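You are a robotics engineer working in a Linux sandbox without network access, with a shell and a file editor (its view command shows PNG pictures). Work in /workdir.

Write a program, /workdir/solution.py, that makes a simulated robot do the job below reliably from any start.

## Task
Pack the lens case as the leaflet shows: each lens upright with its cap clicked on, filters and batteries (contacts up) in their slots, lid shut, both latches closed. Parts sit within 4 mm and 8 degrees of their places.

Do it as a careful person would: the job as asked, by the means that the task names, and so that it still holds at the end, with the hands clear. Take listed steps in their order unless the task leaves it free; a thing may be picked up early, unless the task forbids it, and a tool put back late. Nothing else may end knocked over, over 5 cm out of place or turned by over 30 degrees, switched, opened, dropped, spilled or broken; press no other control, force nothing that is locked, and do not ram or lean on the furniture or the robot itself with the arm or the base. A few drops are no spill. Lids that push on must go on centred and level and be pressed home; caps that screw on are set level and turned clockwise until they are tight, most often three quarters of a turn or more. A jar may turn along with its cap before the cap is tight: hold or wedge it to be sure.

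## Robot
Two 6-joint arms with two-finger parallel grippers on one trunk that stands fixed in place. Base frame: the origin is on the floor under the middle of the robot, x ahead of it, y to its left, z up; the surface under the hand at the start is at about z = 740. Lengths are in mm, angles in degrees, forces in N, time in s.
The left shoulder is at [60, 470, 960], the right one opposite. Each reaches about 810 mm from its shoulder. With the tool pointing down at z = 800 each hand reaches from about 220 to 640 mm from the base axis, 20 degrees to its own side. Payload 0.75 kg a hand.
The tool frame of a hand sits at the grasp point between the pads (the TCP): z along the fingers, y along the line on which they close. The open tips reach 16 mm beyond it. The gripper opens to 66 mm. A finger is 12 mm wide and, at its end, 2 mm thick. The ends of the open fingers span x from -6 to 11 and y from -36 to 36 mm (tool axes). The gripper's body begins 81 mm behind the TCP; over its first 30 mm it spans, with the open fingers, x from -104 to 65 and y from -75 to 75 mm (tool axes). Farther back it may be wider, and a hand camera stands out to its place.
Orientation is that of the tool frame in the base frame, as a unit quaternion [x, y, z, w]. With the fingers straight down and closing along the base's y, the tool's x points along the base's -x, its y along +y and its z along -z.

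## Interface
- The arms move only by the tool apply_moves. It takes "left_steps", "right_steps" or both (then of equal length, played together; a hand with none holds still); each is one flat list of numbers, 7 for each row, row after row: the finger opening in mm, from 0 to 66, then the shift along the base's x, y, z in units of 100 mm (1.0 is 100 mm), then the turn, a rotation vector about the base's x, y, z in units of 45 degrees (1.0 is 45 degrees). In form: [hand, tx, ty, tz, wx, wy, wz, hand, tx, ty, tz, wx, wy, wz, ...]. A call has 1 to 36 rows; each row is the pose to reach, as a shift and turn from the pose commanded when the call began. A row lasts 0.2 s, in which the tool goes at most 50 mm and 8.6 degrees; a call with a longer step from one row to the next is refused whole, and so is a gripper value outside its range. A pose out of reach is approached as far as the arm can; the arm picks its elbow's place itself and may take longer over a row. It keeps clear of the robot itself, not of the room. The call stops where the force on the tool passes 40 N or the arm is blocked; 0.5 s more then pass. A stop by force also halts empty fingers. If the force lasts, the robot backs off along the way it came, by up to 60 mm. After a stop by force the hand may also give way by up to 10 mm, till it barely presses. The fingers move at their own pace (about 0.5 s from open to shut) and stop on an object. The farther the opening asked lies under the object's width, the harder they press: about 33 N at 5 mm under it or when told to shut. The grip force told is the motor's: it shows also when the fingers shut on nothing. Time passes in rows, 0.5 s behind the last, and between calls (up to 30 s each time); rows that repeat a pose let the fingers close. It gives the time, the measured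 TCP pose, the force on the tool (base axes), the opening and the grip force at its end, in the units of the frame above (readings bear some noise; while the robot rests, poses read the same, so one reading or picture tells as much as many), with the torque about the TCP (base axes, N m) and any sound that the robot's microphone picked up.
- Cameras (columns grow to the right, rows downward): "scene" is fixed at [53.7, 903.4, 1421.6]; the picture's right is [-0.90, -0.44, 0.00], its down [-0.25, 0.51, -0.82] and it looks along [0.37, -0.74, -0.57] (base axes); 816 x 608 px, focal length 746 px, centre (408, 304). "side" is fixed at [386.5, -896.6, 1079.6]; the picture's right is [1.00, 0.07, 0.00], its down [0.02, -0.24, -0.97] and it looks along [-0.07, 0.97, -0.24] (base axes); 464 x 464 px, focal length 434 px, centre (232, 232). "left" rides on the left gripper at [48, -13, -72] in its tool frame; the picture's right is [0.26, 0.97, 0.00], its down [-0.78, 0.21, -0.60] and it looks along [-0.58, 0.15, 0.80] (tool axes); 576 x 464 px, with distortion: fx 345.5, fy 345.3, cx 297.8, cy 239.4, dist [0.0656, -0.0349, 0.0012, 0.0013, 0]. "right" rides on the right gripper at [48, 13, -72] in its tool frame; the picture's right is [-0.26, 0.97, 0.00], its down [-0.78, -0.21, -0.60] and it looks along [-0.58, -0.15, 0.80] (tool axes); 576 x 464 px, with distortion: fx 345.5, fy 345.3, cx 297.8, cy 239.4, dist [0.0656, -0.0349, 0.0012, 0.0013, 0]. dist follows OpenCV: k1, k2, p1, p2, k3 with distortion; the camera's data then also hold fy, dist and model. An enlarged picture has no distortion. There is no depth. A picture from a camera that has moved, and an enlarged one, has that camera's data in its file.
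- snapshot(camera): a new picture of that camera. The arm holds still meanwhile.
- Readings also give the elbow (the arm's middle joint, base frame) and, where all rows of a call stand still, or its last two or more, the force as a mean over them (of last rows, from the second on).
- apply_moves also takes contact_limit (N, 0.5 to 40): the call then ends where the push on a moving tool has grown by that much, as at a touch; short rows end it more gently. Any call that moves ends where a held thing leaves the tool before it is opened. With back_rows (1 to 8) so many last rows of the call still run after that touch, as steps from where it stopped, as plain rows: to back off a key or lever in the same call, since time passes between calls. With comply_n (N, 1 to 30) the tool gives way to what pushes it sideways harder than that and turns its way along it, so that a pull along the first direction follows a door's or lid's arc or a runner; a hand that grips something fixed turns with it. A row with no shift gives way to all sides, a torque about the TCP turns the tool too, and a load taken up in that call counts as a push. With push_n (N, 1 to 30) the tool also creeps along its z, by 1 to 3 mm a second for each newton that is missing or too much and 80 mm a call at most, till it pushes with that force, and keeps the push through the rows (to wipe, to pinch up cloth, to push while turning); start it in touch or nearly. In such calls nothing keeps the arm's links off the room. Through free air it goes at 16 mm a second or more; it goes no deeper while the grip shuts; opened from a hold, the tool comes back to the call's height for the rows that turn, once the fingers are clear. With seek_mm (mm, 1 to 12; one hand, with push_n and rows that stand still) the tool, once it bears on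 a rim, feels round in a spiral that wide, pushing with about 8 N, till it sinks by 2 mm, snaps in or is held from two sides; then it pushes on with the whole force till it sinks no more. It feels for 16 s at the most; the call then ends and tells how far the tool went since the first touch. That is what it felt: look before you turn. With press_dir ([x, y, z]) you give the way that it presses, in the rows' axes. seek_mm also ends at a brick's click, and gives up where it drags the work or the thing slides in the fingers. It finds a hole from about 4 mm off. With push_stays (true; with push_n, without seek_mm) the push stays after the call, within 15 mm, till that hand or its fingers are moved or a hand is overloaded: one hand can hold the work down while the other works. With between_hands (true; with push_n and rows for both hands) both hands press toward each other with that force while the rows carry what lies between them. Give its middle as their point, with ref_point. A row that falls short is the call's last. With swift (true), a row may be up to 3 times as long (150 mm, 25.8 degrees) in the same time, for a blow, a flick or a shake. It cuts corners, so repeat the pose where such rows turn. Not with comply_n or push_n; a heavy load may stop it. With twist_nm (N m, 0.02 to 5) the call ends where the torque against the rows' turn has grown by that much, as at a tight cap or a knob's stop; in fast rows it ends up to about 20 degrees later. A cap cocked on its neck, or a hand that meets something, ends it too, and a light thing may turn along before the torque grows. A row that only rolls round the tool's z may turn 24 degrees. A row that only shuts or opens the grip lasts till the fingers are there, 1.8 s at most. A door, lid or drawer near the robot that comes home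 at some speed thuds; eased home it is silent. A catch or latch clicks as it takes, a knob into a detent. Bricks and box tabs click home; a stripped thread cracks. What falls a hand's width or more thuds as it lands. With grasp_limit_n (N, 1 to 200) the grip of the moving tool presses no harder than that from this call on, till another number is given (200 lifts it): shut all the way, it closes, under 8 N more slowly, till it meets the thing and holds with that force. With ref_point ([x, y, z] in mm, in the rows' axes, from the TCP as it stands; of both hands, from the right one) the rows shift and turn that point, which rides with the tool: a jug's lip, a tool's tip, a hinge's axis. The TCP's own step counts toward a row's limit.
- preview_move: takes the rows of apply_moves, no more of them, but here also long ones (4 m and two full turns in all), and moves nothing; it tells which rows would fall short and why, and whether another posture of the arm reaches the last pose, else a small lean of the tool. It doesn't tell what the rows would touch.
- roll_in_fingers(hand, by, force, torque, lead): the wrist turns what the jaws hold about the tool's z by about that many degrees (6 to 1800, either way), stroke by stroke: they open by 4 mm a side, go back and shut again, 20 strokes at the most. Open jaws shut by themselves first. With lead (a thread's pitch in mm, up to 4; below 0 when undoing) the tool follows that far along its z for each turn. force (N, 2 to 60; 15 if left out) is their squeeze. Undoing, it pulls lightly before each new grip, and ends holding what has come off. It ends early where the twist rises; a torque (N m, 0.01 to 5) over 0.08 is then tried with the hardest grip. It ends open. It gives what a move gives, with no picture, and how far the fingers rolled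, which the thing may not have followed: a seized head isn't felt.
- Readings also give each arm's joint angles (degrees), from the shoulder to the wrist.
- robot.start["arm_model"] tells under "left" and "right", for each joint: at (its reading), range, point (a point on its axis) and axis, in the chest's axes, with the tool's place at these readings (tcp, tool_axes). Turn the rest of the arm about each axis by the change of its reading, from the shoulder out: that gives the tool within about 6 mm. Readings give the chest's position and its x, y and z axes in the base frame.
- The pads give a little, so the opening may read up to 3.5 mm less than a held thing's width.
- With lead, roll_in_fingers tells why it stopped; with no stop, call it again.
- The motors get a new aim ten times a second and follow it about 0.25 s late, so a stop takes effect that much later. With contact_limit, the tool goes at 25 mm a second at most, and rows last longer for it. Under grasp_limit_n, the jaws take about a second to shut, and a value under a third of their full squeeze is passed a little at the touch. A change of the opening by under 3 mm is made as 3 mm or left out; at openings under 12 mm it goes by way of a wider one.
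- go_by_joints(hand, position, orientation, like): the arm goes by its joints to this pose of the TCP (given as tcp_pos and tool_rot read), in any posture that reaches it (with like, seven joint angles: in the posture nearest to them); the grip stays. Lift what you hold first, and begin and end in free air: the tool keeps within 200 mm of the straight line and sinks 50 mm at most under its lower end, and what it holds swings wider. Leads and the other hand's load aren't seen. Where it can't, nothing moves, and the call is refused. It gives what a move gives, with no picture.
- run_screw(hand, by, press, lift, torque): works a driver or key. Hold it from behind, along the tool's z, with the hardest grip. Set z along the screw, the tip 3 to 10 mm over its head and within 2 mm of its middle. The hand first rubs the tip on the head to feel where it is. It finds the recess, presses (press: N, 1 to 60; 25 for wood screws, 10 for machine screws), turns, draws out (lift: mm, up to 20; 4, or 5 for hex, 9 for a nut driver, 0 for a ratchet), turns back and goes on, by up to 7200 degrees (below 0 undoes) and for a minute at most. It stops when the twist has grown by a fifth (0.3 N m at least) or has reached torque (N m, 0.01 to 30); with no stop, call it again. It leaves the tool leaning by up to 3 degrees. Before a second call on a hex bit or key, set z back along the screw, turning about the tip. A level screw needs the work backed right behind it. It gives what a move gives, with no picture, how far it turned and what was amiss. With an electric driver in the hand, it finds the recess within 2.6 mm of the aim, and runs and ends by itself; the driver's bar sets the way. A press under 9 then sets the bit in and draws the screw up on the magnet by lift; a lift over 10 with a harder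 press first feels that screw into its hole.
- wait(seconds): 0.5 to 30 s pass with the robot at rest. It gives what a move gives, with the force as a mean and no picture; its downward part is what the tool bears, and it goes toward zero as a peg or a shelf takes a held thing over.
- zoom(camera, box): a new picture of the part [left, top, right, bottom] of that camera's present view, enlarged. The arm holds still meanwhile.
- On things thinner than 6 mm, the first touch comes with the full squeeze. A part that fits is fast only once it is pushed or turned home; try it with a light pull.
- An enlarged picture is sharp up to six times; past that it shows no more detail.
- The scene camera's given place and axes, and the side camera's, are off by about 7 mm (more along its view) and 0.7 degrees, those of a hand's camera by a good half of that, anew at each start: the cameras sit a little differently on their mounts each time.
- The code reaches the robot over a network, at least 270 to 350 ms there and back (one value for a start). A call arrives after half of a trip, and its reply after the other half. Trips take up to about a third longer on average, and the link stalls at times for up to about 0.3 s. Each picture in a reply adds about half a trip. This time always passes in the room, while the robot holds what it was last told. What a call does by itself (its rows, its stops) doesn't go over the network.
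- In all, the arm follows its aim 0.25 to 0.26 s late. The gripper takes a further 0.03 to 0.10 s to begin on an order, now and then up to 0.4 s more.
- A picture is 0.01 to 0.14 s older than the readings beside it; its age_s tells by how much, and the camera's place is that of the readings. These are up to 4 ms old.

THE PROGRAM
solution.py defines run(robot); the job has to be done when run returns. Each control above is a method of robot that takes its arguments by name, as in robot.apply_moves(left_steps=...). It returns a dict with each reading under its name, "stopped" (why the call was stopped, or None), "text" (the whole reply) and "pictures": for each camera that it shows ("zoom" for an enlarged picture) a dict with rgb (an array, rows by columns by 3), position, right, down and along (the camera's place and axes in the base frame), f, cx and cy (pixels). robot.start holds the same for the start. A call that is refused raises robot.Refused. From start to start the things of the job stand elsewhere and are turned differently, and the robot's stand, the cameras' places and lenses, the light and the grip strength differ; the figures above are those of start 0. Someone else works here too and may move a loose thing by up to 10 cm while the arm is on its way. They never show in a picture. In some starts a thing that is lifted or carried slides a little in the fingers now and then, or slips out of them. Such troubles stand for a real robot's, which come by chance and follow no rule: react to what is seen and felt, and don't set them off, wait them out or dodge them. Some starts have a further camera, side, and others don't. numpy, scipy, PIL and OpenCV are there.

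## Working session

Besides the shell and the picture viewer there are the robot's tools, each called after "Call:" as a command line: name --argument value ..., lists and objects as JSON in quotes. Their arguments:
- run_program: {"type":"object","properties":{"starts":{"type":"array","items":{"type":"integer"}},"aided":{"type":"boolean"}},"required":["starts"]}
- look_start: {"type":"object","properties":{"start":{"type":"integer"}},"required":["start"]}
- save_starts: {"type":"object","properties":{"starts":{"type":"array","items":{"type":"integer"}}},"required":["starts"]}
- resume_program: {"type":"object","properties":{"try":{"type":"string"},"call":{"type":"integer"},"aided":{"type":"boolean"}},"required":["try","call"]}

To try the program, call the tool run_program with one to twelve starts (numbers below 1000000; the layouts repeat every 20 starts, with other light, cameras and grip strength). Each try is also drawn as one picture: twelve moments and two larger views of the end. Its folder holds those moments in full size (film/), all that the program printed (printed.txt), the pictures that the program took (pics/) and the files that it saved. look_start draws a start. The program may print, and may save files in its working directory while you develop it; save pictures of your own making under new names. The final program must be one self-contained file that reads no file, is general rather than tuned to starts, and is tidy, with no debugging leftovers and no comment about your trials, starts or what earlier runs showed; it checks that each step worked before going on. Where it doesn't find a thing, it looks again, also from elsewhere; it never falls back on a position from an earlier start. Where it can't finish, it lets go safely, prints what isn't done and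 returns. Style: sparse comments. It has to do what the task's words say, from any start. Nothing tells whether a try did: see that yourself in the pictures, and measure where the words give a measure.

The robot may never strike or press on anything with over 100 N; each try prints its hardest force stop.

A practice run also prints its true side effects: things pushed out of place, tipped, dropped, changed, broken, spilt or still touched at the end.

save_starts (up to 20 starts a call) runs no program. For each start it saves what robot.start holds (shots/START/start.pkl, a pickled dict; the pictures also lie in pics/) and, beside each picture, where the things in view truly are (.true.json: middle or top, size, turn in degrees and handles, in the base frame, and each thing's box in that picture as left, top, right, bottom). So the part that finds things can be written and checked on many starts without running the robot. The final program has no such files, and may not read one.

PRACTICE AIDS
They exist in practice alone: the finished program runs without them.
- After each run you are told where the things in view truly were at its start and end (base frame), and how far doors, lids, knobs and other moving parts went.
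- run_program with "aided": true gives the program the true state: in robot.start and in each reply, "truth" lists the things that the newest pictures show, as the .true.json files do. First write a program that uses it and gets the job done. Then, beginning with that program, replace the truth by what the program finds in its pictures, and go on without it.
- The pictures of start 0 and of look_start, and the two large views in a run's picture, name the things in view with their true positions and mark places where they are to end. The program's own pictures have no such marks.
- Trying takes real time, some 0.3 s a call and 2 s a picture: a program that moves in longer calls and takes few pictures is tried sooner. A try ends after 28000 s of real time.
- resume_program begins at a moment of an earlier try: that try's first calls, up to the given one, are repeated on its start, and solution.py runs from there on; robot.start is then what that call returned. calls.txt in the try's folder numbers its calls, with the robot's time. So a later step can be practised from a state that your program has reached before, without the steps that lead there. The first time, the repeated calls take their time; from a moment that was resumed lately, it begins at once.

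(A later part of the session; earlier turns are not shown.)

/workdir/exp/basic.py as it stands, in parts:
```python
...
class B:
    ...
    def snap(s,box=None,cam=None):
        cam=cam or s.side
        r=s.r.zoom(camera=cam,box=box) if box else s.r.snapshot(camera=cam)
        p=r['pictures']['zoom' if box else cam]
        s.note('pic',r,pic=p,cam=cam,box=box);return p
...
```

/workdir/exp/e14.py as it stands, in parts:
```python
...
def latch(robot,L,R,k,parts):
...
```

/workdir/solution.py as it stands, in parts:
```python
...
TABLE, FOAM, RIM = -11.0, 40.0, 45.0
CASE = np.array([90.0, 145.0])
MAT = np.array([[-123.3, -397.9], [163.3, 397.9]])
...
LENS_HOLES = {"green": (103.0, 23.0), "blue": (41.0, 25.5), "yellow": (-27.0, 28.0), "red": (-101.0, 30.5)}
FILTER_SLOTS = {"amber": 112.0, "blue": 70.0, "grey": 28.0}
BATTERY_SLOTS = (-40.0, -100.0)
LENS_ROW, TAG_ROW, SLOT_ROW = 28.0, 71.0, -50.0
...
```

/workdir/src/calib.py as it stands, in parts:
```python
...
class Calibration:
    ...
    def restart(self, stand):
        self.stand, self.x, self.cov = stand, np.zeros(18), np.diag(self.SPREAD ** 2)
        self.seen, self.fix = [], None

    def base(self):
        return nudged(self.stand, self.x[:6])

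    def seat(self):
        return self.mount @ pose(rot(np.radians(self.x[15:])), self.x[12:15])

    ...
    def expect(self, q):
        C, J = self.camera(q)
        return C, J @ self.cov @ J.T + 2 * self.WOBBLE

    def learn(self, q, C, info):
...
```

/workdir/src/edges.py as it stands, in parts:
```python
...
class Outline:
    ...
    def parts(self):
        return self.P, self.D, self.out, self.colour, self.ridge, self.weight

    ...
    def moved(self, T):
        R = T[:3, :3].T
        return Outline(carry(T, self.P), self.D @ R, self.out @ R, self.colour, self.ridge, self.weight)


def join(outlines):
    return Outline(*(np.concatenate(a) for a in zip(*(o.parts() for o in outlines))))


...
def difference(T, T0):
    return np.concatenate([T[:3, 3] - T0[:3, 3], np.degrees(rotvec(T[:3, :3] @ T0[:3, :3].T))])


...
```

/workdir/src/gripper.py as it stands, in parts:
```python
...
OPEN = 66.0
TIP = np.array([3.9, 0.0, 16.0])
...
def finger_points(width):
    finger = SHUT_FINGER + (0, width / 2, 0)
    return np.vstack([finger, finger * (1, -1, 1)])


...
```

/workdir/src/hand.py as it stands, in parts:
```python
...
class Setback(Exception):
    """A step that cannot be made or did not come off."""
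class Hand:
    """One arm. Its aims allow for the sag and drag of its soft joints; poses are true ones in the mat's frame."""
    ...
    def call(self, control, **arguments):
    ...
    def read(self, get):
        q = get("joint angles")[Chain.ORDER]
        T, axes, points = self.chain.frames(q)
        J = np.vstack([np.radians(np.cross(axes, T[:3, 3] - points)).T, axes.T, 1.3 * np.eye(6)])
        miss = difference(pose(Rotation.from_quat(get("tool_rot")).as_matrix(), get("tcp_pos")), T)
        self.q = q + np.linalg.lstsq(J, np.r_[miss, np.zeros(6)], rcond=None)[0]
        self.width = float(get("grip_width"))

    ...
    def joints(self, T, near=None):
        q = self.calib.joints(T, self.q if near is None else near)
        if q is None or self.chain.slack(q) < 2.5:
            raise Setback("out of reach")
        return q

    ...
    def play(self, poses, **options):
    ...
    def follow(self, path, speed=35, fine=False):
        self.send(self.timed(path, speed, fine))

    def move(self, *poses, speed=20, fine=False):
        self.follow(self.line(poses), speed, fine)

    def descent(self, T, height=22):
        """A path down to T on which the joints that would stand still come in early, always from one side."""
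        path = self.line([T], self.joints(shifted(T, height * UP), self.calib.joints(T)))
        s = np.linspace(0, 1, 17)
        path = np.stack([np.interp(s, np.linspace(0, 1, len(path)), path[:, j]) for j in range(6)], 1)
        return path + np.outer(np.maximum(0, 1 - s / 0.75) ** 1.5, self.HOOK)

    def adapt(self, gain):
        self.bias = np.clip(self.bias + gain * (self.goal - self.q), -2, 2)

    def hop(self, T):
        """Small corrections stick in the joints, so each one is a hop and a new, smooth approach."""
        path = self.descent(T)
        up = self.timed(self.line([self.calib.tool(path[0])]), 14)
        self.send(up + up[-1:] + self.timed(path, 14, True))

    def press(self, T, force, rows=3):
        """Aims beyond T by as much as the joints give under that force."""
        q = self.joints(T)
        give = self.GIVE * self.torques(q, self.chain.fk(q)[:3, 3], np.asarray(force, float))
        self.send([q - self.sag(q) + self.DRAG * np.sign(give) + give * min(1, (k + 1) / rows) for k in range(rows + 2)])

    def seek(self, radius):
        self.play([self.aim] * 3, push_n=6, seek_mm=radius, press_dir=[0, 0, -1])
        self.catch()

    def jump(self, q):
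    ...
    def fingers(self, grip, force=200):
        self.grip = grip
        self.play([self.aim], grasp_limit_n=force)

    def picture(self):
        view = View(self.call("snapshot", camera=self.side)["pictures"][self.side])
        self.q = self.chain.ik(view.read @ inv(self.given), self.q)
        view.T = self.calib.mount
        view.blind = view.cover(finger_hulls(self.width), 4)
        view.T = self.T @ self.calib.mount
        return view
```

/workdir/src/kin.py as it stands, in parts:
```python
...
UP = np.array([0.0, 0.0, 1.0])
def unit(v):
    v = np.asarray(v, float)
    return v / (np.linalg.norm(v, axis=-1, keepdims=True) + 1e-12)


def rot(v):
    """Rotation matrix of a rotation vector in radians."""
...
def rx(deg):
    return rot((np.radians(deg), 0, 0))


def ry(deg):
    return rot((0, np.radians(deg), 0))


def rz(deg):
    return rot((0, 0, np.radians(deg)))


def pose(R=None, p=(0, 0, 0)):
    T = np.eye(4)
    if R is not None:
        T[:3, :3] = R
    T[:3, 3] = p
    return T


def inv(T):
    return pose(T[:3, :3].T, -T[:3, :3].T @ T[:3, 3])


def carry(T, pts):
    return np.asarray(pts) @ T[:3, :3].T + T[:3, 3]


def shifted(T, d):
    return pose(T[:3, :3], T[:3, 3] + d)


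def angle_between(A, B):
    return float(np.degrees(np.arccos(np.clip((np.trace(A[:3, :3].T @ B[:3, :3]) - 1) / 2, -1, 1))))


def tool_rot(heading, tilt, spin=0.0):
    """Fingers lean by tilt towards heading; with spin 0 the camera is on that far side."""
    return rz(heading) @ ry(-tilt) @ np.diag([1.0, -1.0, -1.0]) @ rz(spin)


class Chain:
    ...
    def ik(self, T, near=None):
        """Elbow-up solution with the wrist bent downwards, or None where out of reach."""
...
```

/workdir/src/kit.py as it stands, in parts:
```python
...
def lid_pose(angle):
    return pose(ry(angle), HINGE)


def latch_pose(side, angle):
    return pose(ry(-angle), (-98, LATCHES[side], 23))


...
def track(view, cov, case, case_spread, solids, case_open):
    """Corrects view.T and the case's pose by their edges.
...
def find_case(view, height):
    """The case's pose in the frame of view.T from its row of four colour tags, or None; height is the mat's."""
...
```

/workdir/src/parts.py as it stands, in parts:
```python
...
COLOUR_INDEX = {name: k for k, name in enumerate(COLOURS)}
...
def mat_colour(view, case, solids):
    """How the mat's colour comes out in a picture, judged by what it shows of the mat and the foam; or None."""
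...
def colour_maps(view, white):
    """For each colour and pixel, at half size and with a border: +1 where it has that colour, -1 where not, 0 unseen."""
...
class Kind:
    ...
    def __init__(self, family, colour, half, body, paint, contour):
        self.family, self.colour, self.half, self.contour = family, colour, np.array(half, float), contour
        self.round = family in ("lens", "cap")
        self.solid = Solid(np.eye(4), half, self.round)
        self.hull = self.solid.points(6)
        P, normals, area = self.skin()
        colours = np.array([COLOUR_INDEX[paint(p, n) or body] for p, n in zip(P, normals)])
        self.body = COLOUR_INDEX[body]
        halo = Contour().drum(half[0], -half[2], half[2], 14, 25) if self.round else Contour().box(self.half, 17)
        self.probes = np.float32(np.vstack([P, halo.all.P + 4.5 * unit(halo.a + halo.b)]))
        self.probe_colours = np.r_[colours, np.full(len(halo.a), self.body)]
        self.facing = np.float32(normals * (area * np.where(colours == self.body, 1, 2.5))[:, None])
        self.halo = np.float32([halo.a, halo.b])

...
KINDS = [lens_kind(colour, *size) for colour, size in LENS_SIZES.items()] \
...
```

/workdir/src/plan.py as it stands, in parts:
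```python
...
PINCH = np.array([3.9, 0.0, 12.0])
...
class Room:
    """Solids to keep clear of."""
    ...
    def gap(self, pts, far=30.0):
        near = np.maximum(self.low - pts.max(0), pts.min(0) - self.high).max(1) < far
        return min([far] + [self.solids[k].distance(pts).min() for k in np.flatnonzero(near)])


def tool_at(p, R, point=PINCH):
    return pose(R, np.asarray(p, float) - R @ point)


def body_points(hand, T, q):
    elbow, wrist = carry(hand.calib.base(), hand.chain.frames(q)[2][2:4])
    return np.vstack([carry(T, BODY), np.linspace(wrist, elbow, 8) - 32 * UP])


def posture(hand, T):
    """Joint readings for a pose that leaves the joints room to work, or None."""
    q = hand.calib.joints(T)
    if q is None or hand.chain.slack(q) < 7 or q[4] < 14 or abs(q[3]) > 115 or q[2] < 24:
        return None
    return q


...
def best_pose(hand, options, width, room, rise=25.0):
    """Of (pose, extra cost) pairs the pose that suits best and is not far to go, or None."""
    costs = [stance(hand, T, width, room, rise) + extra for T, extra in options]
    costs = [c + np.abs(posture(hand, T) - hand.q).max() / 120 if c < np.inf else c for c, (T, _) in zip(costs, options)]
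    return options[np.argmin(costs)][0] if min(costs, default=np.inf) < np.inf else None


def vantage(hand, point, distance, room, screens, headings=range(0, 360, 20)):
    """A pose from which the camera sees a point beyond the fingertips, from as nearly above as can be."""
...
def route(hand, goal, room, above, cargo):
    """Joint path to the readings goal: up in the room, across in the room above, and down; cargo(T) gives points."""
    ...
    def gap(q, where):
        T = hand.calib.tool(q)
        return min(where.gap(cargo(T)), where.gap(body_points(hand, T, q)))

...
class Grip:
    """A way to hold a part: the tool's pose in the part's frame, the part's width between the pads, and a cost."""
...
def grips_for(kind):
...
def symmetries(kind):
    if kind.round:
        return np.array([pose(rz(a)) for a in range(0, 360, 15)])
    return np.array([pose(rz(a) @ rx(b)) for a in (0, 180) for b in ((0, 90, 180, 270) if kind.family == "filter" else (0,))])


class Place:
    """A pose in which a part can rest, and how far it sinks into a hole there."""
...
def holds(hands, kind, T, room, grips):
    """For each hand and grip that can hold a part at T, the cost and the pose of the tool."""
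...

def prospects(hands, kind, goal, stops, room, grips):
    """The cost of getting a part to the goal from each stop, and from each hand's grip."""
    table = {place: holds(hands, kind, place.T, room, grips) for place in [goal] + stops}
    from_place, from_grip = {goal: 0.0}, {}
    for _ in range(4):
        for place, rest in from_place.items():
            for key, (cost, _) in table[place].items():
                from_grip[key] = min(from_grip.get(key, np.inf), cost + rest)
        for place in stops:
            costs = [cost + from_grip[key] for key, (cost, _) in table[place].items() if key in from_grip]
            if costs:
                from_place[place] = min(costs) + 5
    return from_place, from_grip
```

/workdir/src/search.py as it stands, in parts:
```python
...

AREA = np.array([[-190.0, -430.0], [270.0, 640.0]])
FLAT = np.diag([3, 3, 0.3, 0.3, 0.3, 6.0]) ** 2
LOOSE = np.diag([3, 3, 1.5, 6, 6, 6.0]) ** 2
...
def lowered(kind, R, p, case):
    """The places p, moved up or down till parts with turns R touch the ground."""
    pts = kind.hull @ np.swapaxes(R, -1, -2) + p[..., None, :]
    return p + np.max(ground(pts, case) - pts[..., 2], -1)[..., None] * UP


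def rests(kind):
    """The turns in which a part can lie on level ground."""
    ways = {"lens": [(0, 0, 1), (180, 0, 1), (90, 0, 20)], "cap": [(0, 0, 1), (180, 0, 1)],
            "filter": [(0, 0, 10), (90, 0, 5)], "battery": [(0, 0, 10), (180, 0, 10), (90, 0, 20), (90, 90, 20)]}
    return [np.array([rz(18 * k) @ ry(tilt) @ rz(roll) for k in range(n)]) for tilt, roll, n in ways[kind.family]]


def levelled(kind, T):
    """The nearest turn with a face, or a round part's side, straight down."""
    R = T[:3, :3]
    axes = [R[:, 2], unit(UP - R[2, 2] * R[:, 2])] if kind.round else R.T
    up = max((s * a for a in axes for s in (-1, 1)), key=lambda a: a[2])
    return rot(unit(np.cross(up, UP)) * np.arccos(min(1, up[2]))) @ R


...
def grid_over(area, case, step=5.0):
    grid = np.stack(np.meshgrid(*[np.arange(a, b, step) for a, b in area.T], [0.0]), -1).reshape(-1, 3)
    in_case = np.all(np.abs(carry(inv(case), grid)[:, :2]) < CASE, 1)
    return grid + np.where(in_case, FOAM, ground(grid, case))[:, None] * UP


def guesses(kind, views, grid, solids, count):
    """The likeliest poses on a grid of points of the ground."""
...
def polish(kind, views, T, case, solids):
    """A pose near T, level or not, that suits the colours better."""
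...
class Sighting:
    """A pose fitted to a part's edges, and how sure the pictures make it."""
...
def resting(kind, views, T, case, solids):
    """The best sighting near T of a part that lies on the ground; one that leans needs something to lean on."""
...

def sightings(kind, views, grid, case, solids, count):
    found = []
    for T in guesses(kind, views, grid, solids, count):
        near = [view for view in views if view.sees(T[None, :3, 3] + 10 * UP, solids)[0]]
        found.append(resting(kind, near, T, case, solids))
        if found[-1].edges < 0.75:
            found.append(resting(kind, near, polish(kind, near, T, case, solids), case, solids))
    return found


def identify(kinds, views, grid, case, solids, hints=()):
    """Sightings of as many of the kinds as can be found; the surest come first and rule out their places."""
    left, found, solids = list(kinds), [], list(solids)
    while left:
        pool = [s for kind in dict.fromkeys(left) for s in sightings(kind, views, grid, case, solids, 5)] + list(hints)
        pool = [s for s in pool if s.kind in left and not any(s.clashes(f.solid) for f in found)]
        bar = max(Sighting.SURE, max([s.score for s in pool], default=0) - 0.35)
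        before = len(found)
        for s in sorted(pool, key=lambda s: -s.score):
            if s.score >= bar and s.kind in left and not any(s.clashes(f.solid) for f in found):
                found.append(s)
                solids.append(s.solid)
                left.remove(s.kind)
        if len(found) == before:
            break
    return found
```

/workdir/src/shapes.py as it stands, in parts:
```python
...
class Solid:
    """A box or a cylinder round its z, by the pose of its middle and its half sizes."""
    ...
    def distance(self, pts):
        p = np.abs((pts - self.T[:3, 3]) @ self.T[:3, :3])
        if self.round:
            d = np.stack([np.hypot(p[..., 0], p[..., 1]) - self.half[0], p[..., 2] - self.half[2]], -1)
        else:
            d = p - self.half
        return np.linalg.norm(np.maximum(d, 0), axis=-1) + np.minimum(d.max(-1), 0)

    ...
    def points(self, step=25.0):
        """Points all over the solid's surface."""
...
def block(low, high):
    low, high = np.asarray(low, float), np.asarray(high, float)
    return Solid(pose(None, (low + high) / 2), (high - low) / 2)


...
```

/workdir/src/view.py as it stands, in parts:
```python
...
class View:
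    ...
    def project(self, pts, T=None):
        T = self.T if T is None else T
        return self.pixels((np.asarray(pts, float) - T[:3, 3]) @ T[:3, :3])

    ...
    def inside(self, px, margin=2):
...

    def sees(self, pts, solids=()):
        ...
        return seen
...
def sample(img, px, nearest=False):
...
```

```bash
cd /workdir; python3 - <<'E'
s=open('/workdir/src/search.py').read()
a=s.index('def sightings');b=s.index('def identify')
s=s[:a]+'''def sightings(kind, views, grid, case, solids):
    rough, found = [], []
    for T in guesses(kind, views, grid, solids, 16):
        near = [view for view in views if view.sees(T[None, :3, 3] + 10 * UP, solids)[0]]
        rough.append((Sighting(kind, near, T, FLAT, solids).score, T, near))
    for _, T, near in sorted(rough, key=lambda r: -r[0])[:4]:
        found.append(resting(kind, near, T, case, solids))
        if found[-1].edges < 0.75:
            found.append(resting(kind, near, polish(kind, near, T, case, solids), case, solids))
    return found


'''+s[b:]
s=s.replace("sightings(kind, views, grid, case, solids, 5)","sightings(kind, views, grid, case, solids)")
s=s.replace("AREA = np.array([[-190.0, -430.0], [270.0, 640.0]])","AREA = np.array([[-185.0, -410.0], [270.0, 640.0]])")
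open('/workdir/src/search.py','w').write(s)
E
python3 tmp/t5.py 7 6 11 16 17 8| grep -v rack | cut -c1-330
cat > src/bench.py <<'E'
import numpy as np
from plan import *

TABLE_SOLID = block((-400, -900, -200), (900, 1200, TABLE))
LEAFLET = Solid(pose(ry(22), (180, 420, TABLE)) @ pose(None, (50, 0, 165)), (50, 290, 165))
PLATFORM = block((-400, -800, 600), (168, 800, 823))
WALLS = [block((x - 2, -145, 0), (x + 2, 145, RIM)) for x in (-88, 88)] \
    + [block((-90, y - 2, 0), (90, y + 2, RIM)) for y in (-143, 143)]
UNSEEN = block((*AREA[0], TABLE), (*AREA[1], 58))
SURVEY = [(-40, 250), (120, 330), (-20, 480), (-130, 330), (-40, -250), (130, -250), (150, -350), (20, -370)]
FURTHER = [(-150, 170), (130, 470), (-130, 520), (0, 580), (190, 220), (0, 70), (-20, -70), (-150, 0), (-150, -170),
           (-130, -340), (200, -200)]


class Part:
    """A thing to pack; T is None while its pose is unknown, and last is where it was."""

    def __init__(self, kind):
        self.kind, self.name = kind, f"{kind.colour} {kind.family}".strip()
        self.T, self.last, self.packed = None, None, False
        self.grips = grips_for(kind)

    @property
    def solid(self):
        return self.kind.solid.moved(self.T)

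    def lose(self):
        if self.T is not None:
            self.T, self.last, self.packed = None, self.T[:3, 3], False


class Bench:
    """What is known of the work, and the ways to look at it and to move about it."""

    def __init__(self, robot):
        self.hands = [Hand(robot, side) for side in ("left", "right")]
        self.parts = [Part(kind) for kind in KINDS]
        self.case, self.lid, self.latches = np.eye(4), LID_OPEN, dict.fromkeys(LATCHES, LATCH_OPEN)
        self.busy, self.carried, self.held = [], None, None
        self.white = {}

    def screens(self, *skip):
        """Solids that stand on the mat and on the case."""
        return [RACK_SOLID, LID_SOLID.moved(self.case @ lid_pose(self.lid))] \
            + [LATCH_SOLID.moved(self.case @ latch_pose(*latch)) for latch in self.latches.items() if latch[0] not in skip] \
            + [part.solid for part in self.parts if part.T is not None and part not in skip]

    def solids(self, *skip):
        return self.screens(*skip) + [FOAM_SOLID.moved(self.case)]

    def room(self, *skip, extra=()):
        return Room(self.solids(self.carried, *skip) + [wall.moved(self.case) for wall in WALLS] + list(extra)
                    + [TABLE_SOLID, MAT_SOLID, LEAFLET, PLATFORM.moved(self.hands[0].calib.base())])

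    def start(self):
        self.hands[1].jump(self.hands[1].chain.ik(pose(tool_rot(0, 10, 180), (330, -420, 1050))))
        for hand in self.hands:
            self.use(hand)
            self.find_bearings(hand)
            T = vantage(hand, FOAM * UP - 20 * X, 220, self.room(extra=[UNSEEN]), [], hand.sign * np.array([-90, -70, -50]))
            if T is not None:
                self.travel(hand, T)
                self.look(hand)

    def find_bearings(self, hand):
        for x, y, tilt in ((390, 40, 36), (400, 40, 48), (330, 40, 30), (360, -30, 40), (360, 110, 40)):
            q = hand.chain.ik(pose(tool_rot(-20 * hand.sign, tilt), (x, y + 30 * hand.sign, 990)))
            if q is None:
                continue
            hand.calib.restart(np.eye(4))
            hand.jump(q)
            seen = find_case(hand.picture(), 751)
            if seen is not None:
                hand.calib.restart(self.case @ inv(seen))
                if self.look(hand, 0.3).score > 100:
                    return
        raise Setback("the open case was not found")

    def use(self, *hands):
        """Parks any other hand that is still over the work."""
        for other in [hand for hand in self.busy if hand not in hands]:
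            self.travel(other, pose(tool_rot(0, 10, 180), (-80, 420 * other.sign, 260)))
            self.busy.remove(other)
        self.busy += [hand for hand in hands if hand not in self.busy]

    def travel(self, hand, T, *skip, fine=False):
        """Goes to T over everything; a fine approach ends from above and teaches the arm its error there."""
        body = finger_points(hand.width)[::2]
        hanging = np.zeros((0, 3))
        if self.carried is not None and hand.load:
            shape = self.carried.kind.solid.points(15)
            body = np.vstack([body, carry(self.held, shape)])
            hanging = shape - np.linalg.norm(self.held[:3, 3] - PINCH) * UP
        if not hand.synced:
            hand.jump(hand.q)
        down = hand.descent(T) if fine else [hand.joints(T, hand.calib.joints(T))]
        path = route(hand, down[0], self.room(*skip), self.room(extra=[UNSEEN]),
                     lambda at: np.vstack([carry(at, body), carry(at, PINCH) + hanging]))
        hand.follow(np.vstack([path[:-1], down]), fine=fine)
        if fine:
            hand.adapt(1.0)

    def look(self, hand, spread=0.7):
        """Takes a picture, and by it corrects the hand's pose, the case's and those of the parts nearby."""
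        view = hand.picture()
        expected, cov = hand.calib.expect(view.T, hand.q)
        if self.carried is not None:
            self.carried.T = hand.T @ self.held
        view.T = expected
        case, info, view.score, share = track(view, cov, self.case, spread, self.screens(), self.lid == LID_OPEN)
        if share < 0.3:
            case, info = self.refind_case(view, expected, cov) or (case, info)
        if view.score > 30:
            hand.calib.learn(hand.q, view.T, info)
            self.shift_case(case)
        view.T = hand.T @ hand.calib.mount
        white = mat_colour(view, self.case, self.solids())
        if white is not None or hand not in self.white:
            self.white[hand] = np.array([-0.1, -0.08, 4.8]) if white is None else white
        view.maps = colour_maps(view, self.white[hand])
        if self.carried is not None:
            self.measure_held(hand, view)
        for part in self.parts:
            if part.T is not None and part is not self.carried and self.lid == LID_OPEN:
                self.check(part, view)
        return view

    def refind_case(self, view, expected, cov):
        before, view.T = view.T, expected
        seen = find_case(view, 0.0)
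        if seen is not None:
            case, info, score, share = track(view, cov, shifted(seen, -seen[2, 3] * UP), 3.0, self.screens()[:1], True)
            if share > 0.4:
                view.score = score
                return case, info
        view.T = before
        return None

    def shift_case(self, case):
        for part in self.parts:
            if part.T is not None and np.all(np.abs(carry(inv(self.case), part.T[:3, 3])[:2]) < CASE):
                part.T = case @ inv(self.case) @ part.T
        self.case = case

    def check(self, part, view):
        """Follows a part that shows well in a picture, or gives it up as gone."""
        p = part.T[:3, 3]
        if np.linalg.norm(p - view.eye) > 270 or not view.inside(view.project(p), -40):
            return
        level = angle_between(levelled(part.kind, part.T), part.T) < 1
        seen = Sighting(part.kind, [view], part.T, FLAT if level else LOOSE, self.solids(part))
        if seen.sight > 0.3 and seen.edges > 0.55:
            part.T = seen.T
        elif seen.sight > 0.6 and seen.edges < 0.35 and not part.packed:
            part.lose()

    def measure_held(self, hand, view):
        """The carried part's pose in the fingers, in which it may have swung or slid."""
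        part, tool = self.carried, hand.T
        R = self.held[:3, :3]
        across = unit(Y - R[1, 2] * R[:, 2]) if part.kind.round else max(np.vstack([R.T, -R.T]), key=lambda a: a[1])
        held = pose(rot(np.cross(across, Y)) @ R, self.held[:3, 3] * (1, 0, 1))
        axes = block_diag(tool[:3, :3], tool[:3, :3])
        cov = axes @ np.diag([2.5, 0.6, 2.5, 1.2, 4.0, 1.2]) ** 2 @ axes.T
        best = None
        for swing, slide in [(0, 0)] + [(a, d) for a in (0, 12, -12, 25, -25, 40, -40, 60, -60) for d in (0, 6, -6)][1:]:
            T = tool @ pose(ry(swing), PINCH) @ pose(None, -PINCH) @ held
            seen = Sighting(part.kind, [view], shifted(T, slide * UP), cov, [FOAM_SOLID.moved(self.case)], 12)
            best = seen if best is None or seen.score > best.score + 0.03 else best
            if best.edges > 0.6 and (swing, slide) == (0, 0):
                break
        self.held = inv(tool) @ best.T if best.edges > 0.4 else held
        part.T = tool @ self.held

    def view_of(self, point, distance):
        """A picture of a point, by the hand at work if that can get one well, else by the one on that side."""
        room = self.room(extra=[UNSEEN])
        for hand in sorted(self.hands, key=lambda h: -h.sign * point[1] - 170 * (h in self.busy)):
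            T = vantage(hand, point, distance, room, self.screens()[:2])
            if T is not None:
                self.use(hand)
                try:
                    self.travel(hand, T)
                except Setback:
                    continue
                return self.look(hand)
        return None

    def seats(self, part):
        """The places in the case that a part belongs in."""
        kind = part.kind
        if kind.family == "cap":
            lens = self.lens_for(part)
            return [Place(pose(None, carry(lens.T, (lens.kind.half[2] + 4) * UP)))] if lens.packed else []
        if kind.family == "lens":
            spots = [pose(None, (LENS_ROW, LENS_HOLES[kind.colour][0], 0))]
        else:
            spots = [pose(rz(90), (SLOT_ROW, y, 0))
                     for y in ([FILTER_SLOTS[kind.colour]] if kind.family == "filter" else BATTERY_SLOTS)]
        return self.free(part, [Place(shifted(self.case @ T, (FLOOR + kind.half[2]) * UP), FOAM - FLOOR) for T in spots])

    def slots(self, part):
        """All slots that a filter can stand in."""
        if part.kind.family != "filter":
            return []
        return self.free(part, [Place(pose(rz(90), (RACK_ROW, y, 27)), 12) for y in RACK_SLOTS] + [
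            Place(self.case @ pose(rz(90), (SLOT_ROW, y, FLOOR + 25)), FOAM - FLOOR) for y in FILTER_SLOTS.values()])

    def free(self, part, places):
        others = [p.solid for p in self.parts if p.T is not None and p is not part]
        return [place for place in places if all(s.distance(place.T[:3, 3]) > 0 for s in others)]

    def lens_for(self, cap):
        return next(p for p in self.parts if p.kind.family == "lens" and p.kind.colour == cap.kind.colour)

    def identify(self, views, grid):
        lost = [part for part in self.parts if part.T is None]
        hints = [Sighting(part.kind, views, place.T, np.diag([1.5, 1.5, 2, 2, 2, 2]) ** 2, self.solids())
                 for part in lost for place in self.slots(part) + self.seats(part) * (part.last is not None)]
        for seen in identify([part.kind for part in lost], views, grid, self.case, self.solids(), hints):
            next(part for part in lost if part.kind is seen.kind and part.T is None).T = seen.T

    def survey(self):
        views = [self.view_of(np.array([*spot, 20.0]), 290) for spot in SURVEY]
        grid = grid_over(AREA, self.case)
        self.identify([view for view in views if view is not None], grid[grid[:, 2] < FOAM])

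    def search(self, part):
        """Looks for a lost part, first round where it was and then farther and farther off."""
        spots = [np.array([*spot, 20.0]) for spot in FURTHER + SURVEY]
        if part.last is not None:
            at = np.array([*np.clip(part.last[:2], AREA[0] + 30, AREA[1] - 90), 20.0])
            spots = [at, at - 40 * X] + sorted(spots, key=lambda spot: np.linalg.norm(spot - at))
        views = []
        for spot in spots:
            view = self.view_of(spot, 270)
            if view is not None:
                views = views[-4:] + [view]
                grid = grid_over(AREA, self.case)
                self.identify(views, grid[view.inside(view.project(grid))])
            if part.T is not None:
                return
        raise Setback("it was not found")
E
sed -i 's/expected, cov = hand.calib.expect(view.T, hand.q)/expected, cov = hand.calib.expect(hand.q)/' src/bench.py
```

```text
start 7 9
13 12s rec d0.8 1.39 | blc d0.7 1.38 | yec d0.7 1.36 | grc d1.5 t37/38 1.21 | b d0.2 1.19 | rel d0.2 1.13 | b d0.3 1.11 | grf d0.3 1.07 | yel d0.3 1.06 | amf d0.9 1.05 | grl d0.8 t90/89 1.02 | blf d0.5 1.00 | bll d0.9 t91/89 0.97
  missing []
start 6 9
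13 12s rec d0.8 1.40 | blc d0.9 1.38 | yec d0.7 1.37 | grc d0.7 1.29 | b d0.3 1.17 | b d0.9 t90/90 1.08 | grf d0.6 1.06 | yel d0.3 1.05 | amf d0.7 1.02 | rel d0.3 1.02 | grl d0.2 1.01 | blf d0.4 0.98 | bll d0.1 1.03
  missing []
start 11 9
13 12s grc d0.7 1.40 | rec d0.7 1.37 | blc d0.8 1.33 | b d0.2 1.19 | yel d0.2 1.17 | yec d0.5 1.17 | b d0.5 t90/90 1.14 | grf d0.4 1.08 | bll d0.9 t19/19 1.03 | grl d0.2 1.03 | blf d0.4 0.99 | rel d0.1 0.99 | amf d0.4 0.97
  missing []
start 16 9
13 10s blc d0.8 1.38 | grc d0.6 1.31 | rec d0.7 1.31 | yec d0.7 1.27 | b d0.2 1.25 | b d0.1 1.19 | bll d0.2 1.13 | rel d0.3 1.13 | grf d0.4 1.05 | yel d0.2 1.02 | amf d0.4 1.01 | blf d0.4 0.98 | grl d0.3 t90/90 0.94
  missing []
start 17 9
13 13s yec d0.8 1.41 | rec d0.7 1.38 | grc d0.8 1.32 | b d0.1 1.27 | b d0.2 1.21 | blc d0.8 1.21 | amf d0.5 1.02 | yel d0.8 t19/19 1.00 | grf d0.4 1.00 | grl d1.0 t19/19 0.98 | rel d0.2 0.97 | blf d0.4 0.96 | bll d0.2 0.94
  missing []
start 8 9
12 12s blc d0.8 1.40 | rec d0.8 1.35 | yec d0.7 1.24 | bll d0.2 1.18 | grl d0.5 t90/90 1.14 | b d0.2 1.13 | yel d0.3 1.06 | rel d0.1 1.05 | b d0.1 1.10 | grf d0.2 1.00 | amf d0.3 0.97 | blf d0.4 0.96
  missing [('wide lens cap', array([ 178., -361.,    1.]), 23)]
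```

```bash
cd /workdir; cat > src/job.py <<'E'
import numpy as np
from bench import *

GAP = 5.0
SQUEEZE = {"lens": 200, "cap": 22, "filter": 22, "battery": 28}
PLACED = np.diag([2, 2, 3, 3, 3, 3.0]) ** 2


def offset(kind, T, goal):
    """How far a part is off a pose: sideways, upwards and in degrees."""
    d = T[:3, 3] - goal[:3, 3]
    if kind.round:
        turn = np.degrees(np.arccos(np.clip(T[:3, 2] @ goal[:3, 2], -1, 1)))
    else:
        turn = min(angle_between(T, other) for other in goal @ symmetries(kind))
    return np.hypot(*d[:2]), d[2], turn


class Packer(Bench):
    """Takes the parts to their seats."""

    def pack(self, part):
        trouble = "it does not sit right"
        for _ in range(12):
            try:
                if self.carried is None:
                    if part.T is None:
                        self.search(part)
                    if self.is_home(part) and (part.kind.family != "cap" or self.click_on(part)):
                        part.packed = True
                        return
                    self.pick(part)
                self.put(part)
            except Setback as setback:
                trouble = setback
                self.recover()
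        self.let_go()
        raise Setback(f"{part.name} is not packed: {trouble}")

    def is_home(self, part):
        limits = (1.9, 2.0, 5.0) if part.kind.family == "cap" else (3.2, 3.0, 6.5)
        return any(np.all(np.abs(offset(part.kind, part.T, seat.T)) < limits) for seat in self.seats(part))

    def stops(self, part, near):
        """Free places to set a part down on the way, upright or lying."""
        kind, room = part.kind, Room(self.solids(part))
        size = np.sort(kind.half)[-1]
        grid = grid_over(MAT + [[35], [-35]], self.case, 15.0)
        grid = grid[np.argsort(np.linalg.norm(grid - near, axis=1))]
        spots = []
        for p in grid[grid[:, 2] == 0]:
            if len(spots) < 8 and all(np.linalg.norm(p - other) > 65 for other in spots) \
                    and room.gap(p + np.outer([10, 50, 150], UP), 70) > size + 22:
                spots.append(p)
        turns = {"lens": rests(kind)[0].tolist() + rests(kind)[-1][::2].tolist(), "cap": [np.eye(3)],
                 "filter": rests(kind)[1][::2], "battery": [R for k in (0, -2, -1) for R in rests(kind)[k][::2]]}
        places = [Place(pose(R, p + np.abs(R[2]) @ kind.half * UP)) for p in spots for R in map(np.array, turns[kind.family])]
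        if kind.family == "cap":
            places.append(Place(self.case @ pose(None, (SLOT_ROW, -5, FOAM + kind.half[2]))))
        return [place for place in places + self.slots(part) if np.linalg.norm(place.T[:3, 3] - near) > 5]

    def plan(self, part, options):
        """The cost of the way on from each place and grip: straight to a seat if any of the options allows it."""
        room, seats = self.room(part), self.seats(part)
        if not seats:
            raise Setback("its seat is not ready")
        for stops in ([], None):
            stops = self.stops(part, part.T[:3, 3]) if stops is None else stops
            from_place, from_grip = prospects(self.hands, part.kind, seats, stops, room, part.grips)
            if any(key in from_grip for key in options):
                break
        return from_place, from_grip

    def pick(self, part):
        options = holds(self.hands, part.kind, part.T, self.room(part), part.grips)
        self.onward, from_grip = self.plan(part, options)
        ways = [key for key in options if key in from_grip]
        if not ways:
            raise Setback("no hand can bring it to its seat")
        hand, grip = min(ways, key=lambda key: options[key][0] + from_grip[key] + 2 * (key[0] not in self.busy))
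        planned, tool = part.T, options[hand, grip][1]
        tips = carry(tool, finger_points(grip.opening))[:, 2].min()
        hover = carry(planned, part.kind.hull)[:, 2].max() + GAP - tips
        high = max(hover, 82 - tips)
        self.use(hand)
        hand.fingers(grip.opening)
        self.travel(hand, shifted(tool, (high if posture(hand, shifted(tool, (high + 22) * UP)) is not None else hover) * UP),
                    fine=True)
        for gain in (0, 0.8, 0.5, 0.4, None):
            self.look(hand)
            if part.T is None or np.any(np.abs(offset(part.kind, part.T, planned)) > 8):
                raise Setback("it is no longer where it was")
            grasp = part.T @ inv(planned) @ tool
            miss = hand.T[:3, 3] - grasp[:3, 3] - hover * UP
            if gain is None or np.hypot(*miss[:2]) < 1.3 and abs(miss[2]) < 3:
                break
            hand.adapt(gain)
            hand.hop(shifted(grasp, hover * UP))
        hand.move(grasp, speed=8, fine=True)
        if np.linalg.norm(hand.T[:3, 3] - grasp[:3, 3]) > 4.5:
            raise Setback("the fingers did not get round it")
        hand.fingers(0, SQUEEZE[part.kind.family])
        if not -5 < hand.width - grip.width < 2.5:
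            part.lose()
            raise Setback("the fingers did not close on it")
        self.carried, self.held, self.width = part, inv(hand.T) @ part.T, grip.width
        part.packed, hand.load = False, part.kind.mass
        hand.move(shifted(hand.T, 50 * UP), speed=12)
        self.look(hand)

    def destination(self, hand, part):
        """The best place for the part as it really lies in the fingers, and the part's pose there."""
        grip, room = Grip(inv(self.held), self.width), self.room()
        for _ in range(2):
            ways = []
            for place in sorted(self.onward, key=self.onward.get):
                if ways and self.onward[place] > min(way[0] for way in ways) - 4:
                    break
                for cost, tool in holds([hand], part.kind, place.T, room, [grip]).values():
                    ways.append((cost + self.onward[place], place, tool @ self.held))
            if ways:
                return min(ways, key=lambda way: way[0])[1:]
            self.onward = self.plan(part, [])[0]
        raise Setback("there is nowhere to put it")

    def put(self, part):
        hand, kind = self.busy[0], part.kind
        place, final = self.destination(hand, part)
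        turn, lift = inv(place.T) @ final, (place.depth + GAP) * UP
        self.travel(hand, shifted(final @ inv(self.held), lift + 25 * UP * (kind.family == "cap")), fine=True)
        exact = [p for p in self.seats(part) + self.slots(part) if np.linalg.norm(p.T[:3, 3] - place.T[:3, 3]) < 10]
        tolerance = 3 if not exact else 0.6 if kind.family == "cap" else 0.8
        for gain in (0, 0.7, 0.5, 0.4, 0.33, 0.3, None):
            self.look(hand)
            if exact:
                now = min(self.seats(part) + self.slots(part), key=lambda p: np.linalg.norm(p.T[:3, 3] - place.T[:3, 3]))
                if np.linalg.norm(now.T[:3, 3] - place.T[:3, 3]) > 10:
                    self.onward = {}
                    raise Setback("the case has moved")
                final = now.T @ turn
            error = difference(part.T, shifted(final, lift))
            foot = error[:3] - np.cross(np.radians(error[3:]), kind.half[2] * UP)
            if gain is None or np.hypot(*foot[:2]) < tolerance and abs(foot[2]) < 2.5 and np.abs(error[3:]).max() < 2.5:
                break
            hand.adapt(gain)
            hand.hop(shifted(final @ inv(self.held), lift))
        hand.heard = ""
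        self.lower(hand, final @ inv(self.held), place.depth)
        self.release(hand)
        part.T = final
        hand.move(shifted(hand.T, 42 * UP))
        self.confirm(part, final, self.look(hand))

    def lower(self, hand, tool, depth):
        """Takes the part down until it stands; where it catches on a rim, the hand feels for the hole."""
        if depth:
            mouth = tool[2, 3] + depth
            hand.move(shifted(tool, (depth - 7) * UP), speed=3)
            if hand.T[2, 3] > mouth - 3.5:
                hand.seek(5)
                if hand.T[2, 3] > mouth - 3.5:
                    raise Setback("it does not go in")
                tool = shifted(hand.T, (tool[2, 3] - hand.T[2, 3]) * UP)
        hand.move(tool, speed=6 if depth else 3)
        hand.load = 0.0
        hand.press(tool, -2.5 * UP, 2)
        if depth and hand.T[2, 3] > tool[2, 3] + 3:
            hand.seek(2)

    def release(self, hand):
        hand.load, self.carried = 0.0, None
        hand.fingers(min(OPEN, self.width + 14))

    def confirm(self, part, T, view):
        """Measures where a part has come to rest."""
        solids = self.solids(part)
        seen = Sighting(part.kind, [view], T, PLACED, solids, 12)
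        part.T = seen.T if seen.edges > 0.45 else T
        if seen.edges <= 0.45:
            part.lose()
        elif np.all(np.abs(offset(part.kind, seen.T, T)[1:]) < (2, 3)) and part.kind.family != "cap":
            part.T = Sighting(part.kind, [view], shifted(T, (seen.T - T)[:3, 3] * (1, 1, 0)), FLAT, solids).T

    def click_on(self, cap):
        """Presses a seated cap with the shut fingertips, harder and harder until it is heard to snap."""
        if any("snap" in hand.heard for hand in self.busy):
            return True
        for hand in sorted(self.hands, key=lambda h: h not in self.busy):
            options = [(fingertip(carry(cap.T, 5.5 * UP), tool_rot(heading, tilt, spin)), tilt / 12)
                       for heading in range(0, 360, 20) for tilt in (0, 10, 20, 30, 40) for spin in (0, 180)]
            T = best_pose(hand, options, 0, self.room(cap))
            if T is not None:
                break
        else:
            raise Setback("no hand can press it")
        self.use(hand)
        hand.fingers(0)
        self.travel(hand, shifted(T, GAP * UP), fine=True)
        self.look(hand)
        if np.linalg.norm(hand.T[:2, 3] - T[:2, 3]) > 2:
            hand.hop(shifted(T, GAP * UP))
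        hand.move(T, speed=3)
        clicked = self.press_until(hand, T, -UP, "snap", (12, 18, 24, 29, 33, 37))
        hand.move(T, shifted(T, 35 * UP))
        return clicked

    def press_until(self, hand, T, direction, sound, forces):
        hand.heard = ""
        for force in forces:
            try:
                hand.press(T, force * direction, 2)
            except Setback:
                break
            if sound in hand.heard:
                break
        return sound in hand.heard

    def recover(self):
        """After a setback the hands rise; a part that has left the fingers counts as lost."""
        for hand in self.busy:
            hand.call("wait", seconds=0.5)
            if self.carried is not None and hand.width < self.width - 6:
                self.carried.T = hand.T @ self.held
                self.carried.lose()
                self.carried, hand.load = None, 0.0
            try:
                if self.carried is None and hand.grip == 0 and hand.width > 3:
                    hand.fingers(min(OPEN, hand.width + 12))
                if hand.T[2, 3] < 130:
                    hand.move(shifted(hand.T, 35 * UP), speed=10)
                if self.carried is None:
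                    hand.fingers(OPEN)
                self.look(hand)
            except Setback:
                pass

    def let_go(self):
        """Sets down whatever is still in the fingers."""
        if self.carried is not None:
            hand, part = self.busy[0], self.carried
            try:
                self.onward = dict.fromkeys(self.stops(part, hand.T[:3, 3]), 0.0)
                self.put(part)
            except Setback:
                T = hand.T @ self.held
                drop = T[2, 3] - lowered(part.kind, T[:3, :3], T[:3, 3], self.case)[2]
                hand.play([shifted(hand.aim, -s * drop * UP) for s in np.linspace(0.1, 1, 10)], contact_limit=12)
                self.release(hand)
                part.lose()
                self.recover()

    def inspect(self):
        """Looks the packed parts over once more; any that is not in its seat counts as unpacked."""
        views = [self.view_of(carry(self.case, (-15, y, FOAM)), 230) for y in (60, -60)]
        views = [view for view in views if view is not None]
        for part in self.parts:
            if part.packed and part.kind.family != "lens":
                seen = Sighting(part.kind, views, part.T, PLACED, self.solids(part))
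                if seen.sight > 0.3 and (seen.edges < 0.4 or offset(part.kind, seen.T, part.T)[1] > 4):
                    part.lose()
E
cat > src/shut.py <<'E'
import numpy as np
from job import *


def fork(angle, inset, radius):
    """The open fingers astride the lid's right wall, in the case's frame; inset is how far they reach in."""
    lean, drop = np.interp(angle, [40, 100], [25, 5]), np.interp(angle, [0, 30, 100], [-2.5, 3, 10])
    z = rx(-lean) @ Y
    y = unit(UP - z * z[2])
    tip = (-np.interp(angle, [70, 100], [150, radius]), inset - CASE[1], -drop)
    return lid_pose(angle) @ tool_at(tip, np.column_stack([np.cross(y, z), y, z]), TIP - OPEN / 2 * Y)


class Job(Packer):
    def shut_lid(self):
        """Guides the lid down between the open fingers, so that it cannot fall."""
        hand = self.hands[1]
        self.use(hand)
        hand.fingers(OPEN)
        radius = next((r for r in (150, 130, 110, 90, 70)
                       if all(posture(hand, self.case @ fork(LID_OPEN, inset, r)) is not None for inset in (-25, 13))), 70)
        self.travel(hand, self.case @ fork(LID_OPEN, -25, radius))
        hand.move(self.case @ fork(LID_OPEN, 13, radius), speed=12)
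        self.lid = 0.0
        hand.move(*[self.case @ fork(angle, 13, radius) for angle in np.linspace(LID_OPEN, 8, 20)[1:]], speed=14)
        hand.move(*[self.case @ fork(0, inset, radius) for inset in (13, -15)], speed=2)
        away = self.case @ fork(0, -50, radius)
        hand.move(away, shifted(away, 50 * UP))

    def lid_is_shut(self):
        self.lid = 0.0
        view = self.view_of(carry(self.case, (RIM + LID) * UP), 220)
        top = carry(self.case, [(x, y, RIM + LID) for x in range(-70, 71, 10) for y in range(-120, 121, 10)])
        top = top[view.sees(top)] if view is not None else []
        if len(top) and np.mean(sample(view.maps[COLOUR_INDEX["yellow"]], view.project(top) / 2 + 0.75) > 0) > 0.6:
            return True
        self.lid = LID_OPEN
        return False

    def steady_case(self, hand):
        """Presses on the lid, so that the case stays put; gives the pose."""
        options = [(self.case @ fingertip((x, -y * hand.sign, RIM + LID + 2), tool_rot(-heading * hand.sign, tilt, spin)), -y / 20)
                   for x in (20, 50) for y in (40, 10, -20, -50) for heading in (45, 70) for tilt in (25, 35)
                   for spin in (0, 180)]
        T = best_pose(hand, options, 0, self.room())
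        if T is None:
            raise Setback("no hand can steady the case")
        hand.fingers(0)
        self.travel(hand, shifted(T, 6 * UP), fine=True)
        hand.move(T, speed=5)
        hand.press(T, -25 * UP, 6)
        return T

    def close_latch(self, hand, other):
        """Lifts the latch between the fingers, then pushes it home with their tips while the other hand steadies the case."""
        def at(angle, r, out=0.0):
            return carry(self.case @ latch_pose(hand.side, angle), (-out, 0, r))

        def pinch(angle, tilt):
            return tool_at(at(angle, 35), self.case[:3, :3] @ tool_rot(0, tilt, 180), PINCH - UP)

        def push(angle, back=0.0):
            return tool_at(at(angle, 44, 2) - (back, 0, 14), self.case[:3, :3] @ tool_rot(0, 20, 180), (-1, 0, 16))

        self.use(other)
        steady = self.steady_case(other)
        self.use(hand, other)
        hand.fingers(50)
        self.travel(hand, shifted(pinch(LATCH_OPEN, 20), 18 * UP), hand.side, fine=True)
        self.look(hand)
        hand.hop(shifted(pinch(LATCH_OPEN, 20), 12 * UP))
        hand.heard = ""
        hand.move(pinch(LATCH_OPEN, 20), speed=8, fine=True)
        hand.fingers(0, 20)
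        hand.move(pinch(60, 10), pinch(45, 0), pinch(30, 0), speed=6)
        hand.fingers(45)
        hand.move(shifted(pinch(45, 10), (-10, 0, 28)), shifted(pinch(45, 20), (-35, 0, 20)))
        hand.fingers(0)
        hand.move(push(50, 14), speed=10, fine=True)
        hand.move(*[push(angle) for angle in (40, 25, 10, 0)], speed=5)
        if "click" in hand.heard or self.press_until(hand, push(0), self.case[:3, 0], "click", (4, 8, 12, 16, 20, 25, 30, 35)):
            self.latches[hand.side] = 0.0
        hand.move(push(0), push(0, 25), shifted(push(0, 25), 70 * UP), speed=10)
        other.move(steady, shifted(steady, 30 * UP))

    def repeat(self, step, done, what):
        trouble = "it did not take"
        for _ in range(3):
            try:
                step()
            except Setback as setback:
                trouble = setback
                self.recover()
            if done():
                return
        raise Setback(f"{what}: {trouble}")

    def do(self):
        """Does the job and gives what is left undone."""
        self.start()
        self.survey()
        for _ in range(3):
            troubles = []
            for part in self.parts:
                try:
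                    if not part.packed:
                        self.pack(part)
                except Setback as setback:
                    troubles.append(str(setback))
            self.inspect()
            if all(part.packed for part in self.parts):
                break
        else:
            return troubles or [f"{part.name} is not packed" for part in self.parts if not part.packed]
        self.repeat(self.shut_lid, self.lid_is_shut, "the lid is not shut")
        for hand, other in (self.hands, self.hands[::-1]):
            self.repeat(lambda: self.close_latch(hand, other), lambda: self.latches[hand.side] == 0,
                        f"the {hand.side} latch is not closed")
        return []


def run(robot):
    job = Job(robot)
    try:
        undone = job.do()
    except Setback as setback:
        undone = [str(setback)]
    try:
        job.use()
    except Setback:
        job.recover()
    if job.lid:
        undone.append("the lid and the latches are open")
    print("Not done: " + "; ".join(undone) if undone else "The case is packed, shut and latched.")
E
python3 - <<'E'
s=open('/workdir/src/plan.py').read()
s=s.replace('''def body_points(''','''def fingertip(p, R):
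    """The pose with turn R in which the lowest corner of the shut fingers is at p."""
    return tool_at(p, R, TIP - 4.9 * np.clip(10 * R[2, 0], -1, 1) * X)


def body_points(''')
s=s.replace('def prospects(hands, kind, goal, stops, room, grips):','def prospects(hands, kind, goals, stops, room, grips):')
s=s.replace('to the goal from each stop','to a goal from each stop').replace('for place in [goal] + stops}','for place in goals + stops}').replace('{goal: 0.0}, {}','dict.fromkeys(goals, 0.0), {}')
open('/workdir/src/plan.py','w').write(s)
s=open('/workdir/src/parts.py').read()
s=s.replace('''        self.solid = Solid(np.eye(4), half, self.round)
''','''        self.solid = Solid(np.eye(4), half, self.round)
        self.mass = 8 * np.prod(half) * 1.4e-6
''')
open('/workdir/src/parts.py','w').write(s)
E
cat > tools/b.sh <<'E'
#!/bin/bash
# b.sh [spy files...] : build all modules + given files
cd /workdir; python3 tools/build.py src/{kin,view,edges,shapes,gripper,kit,calib,parts,search,hand,plan,bench,job,shut}.py "$@"
E
```

```text
(no output)
```

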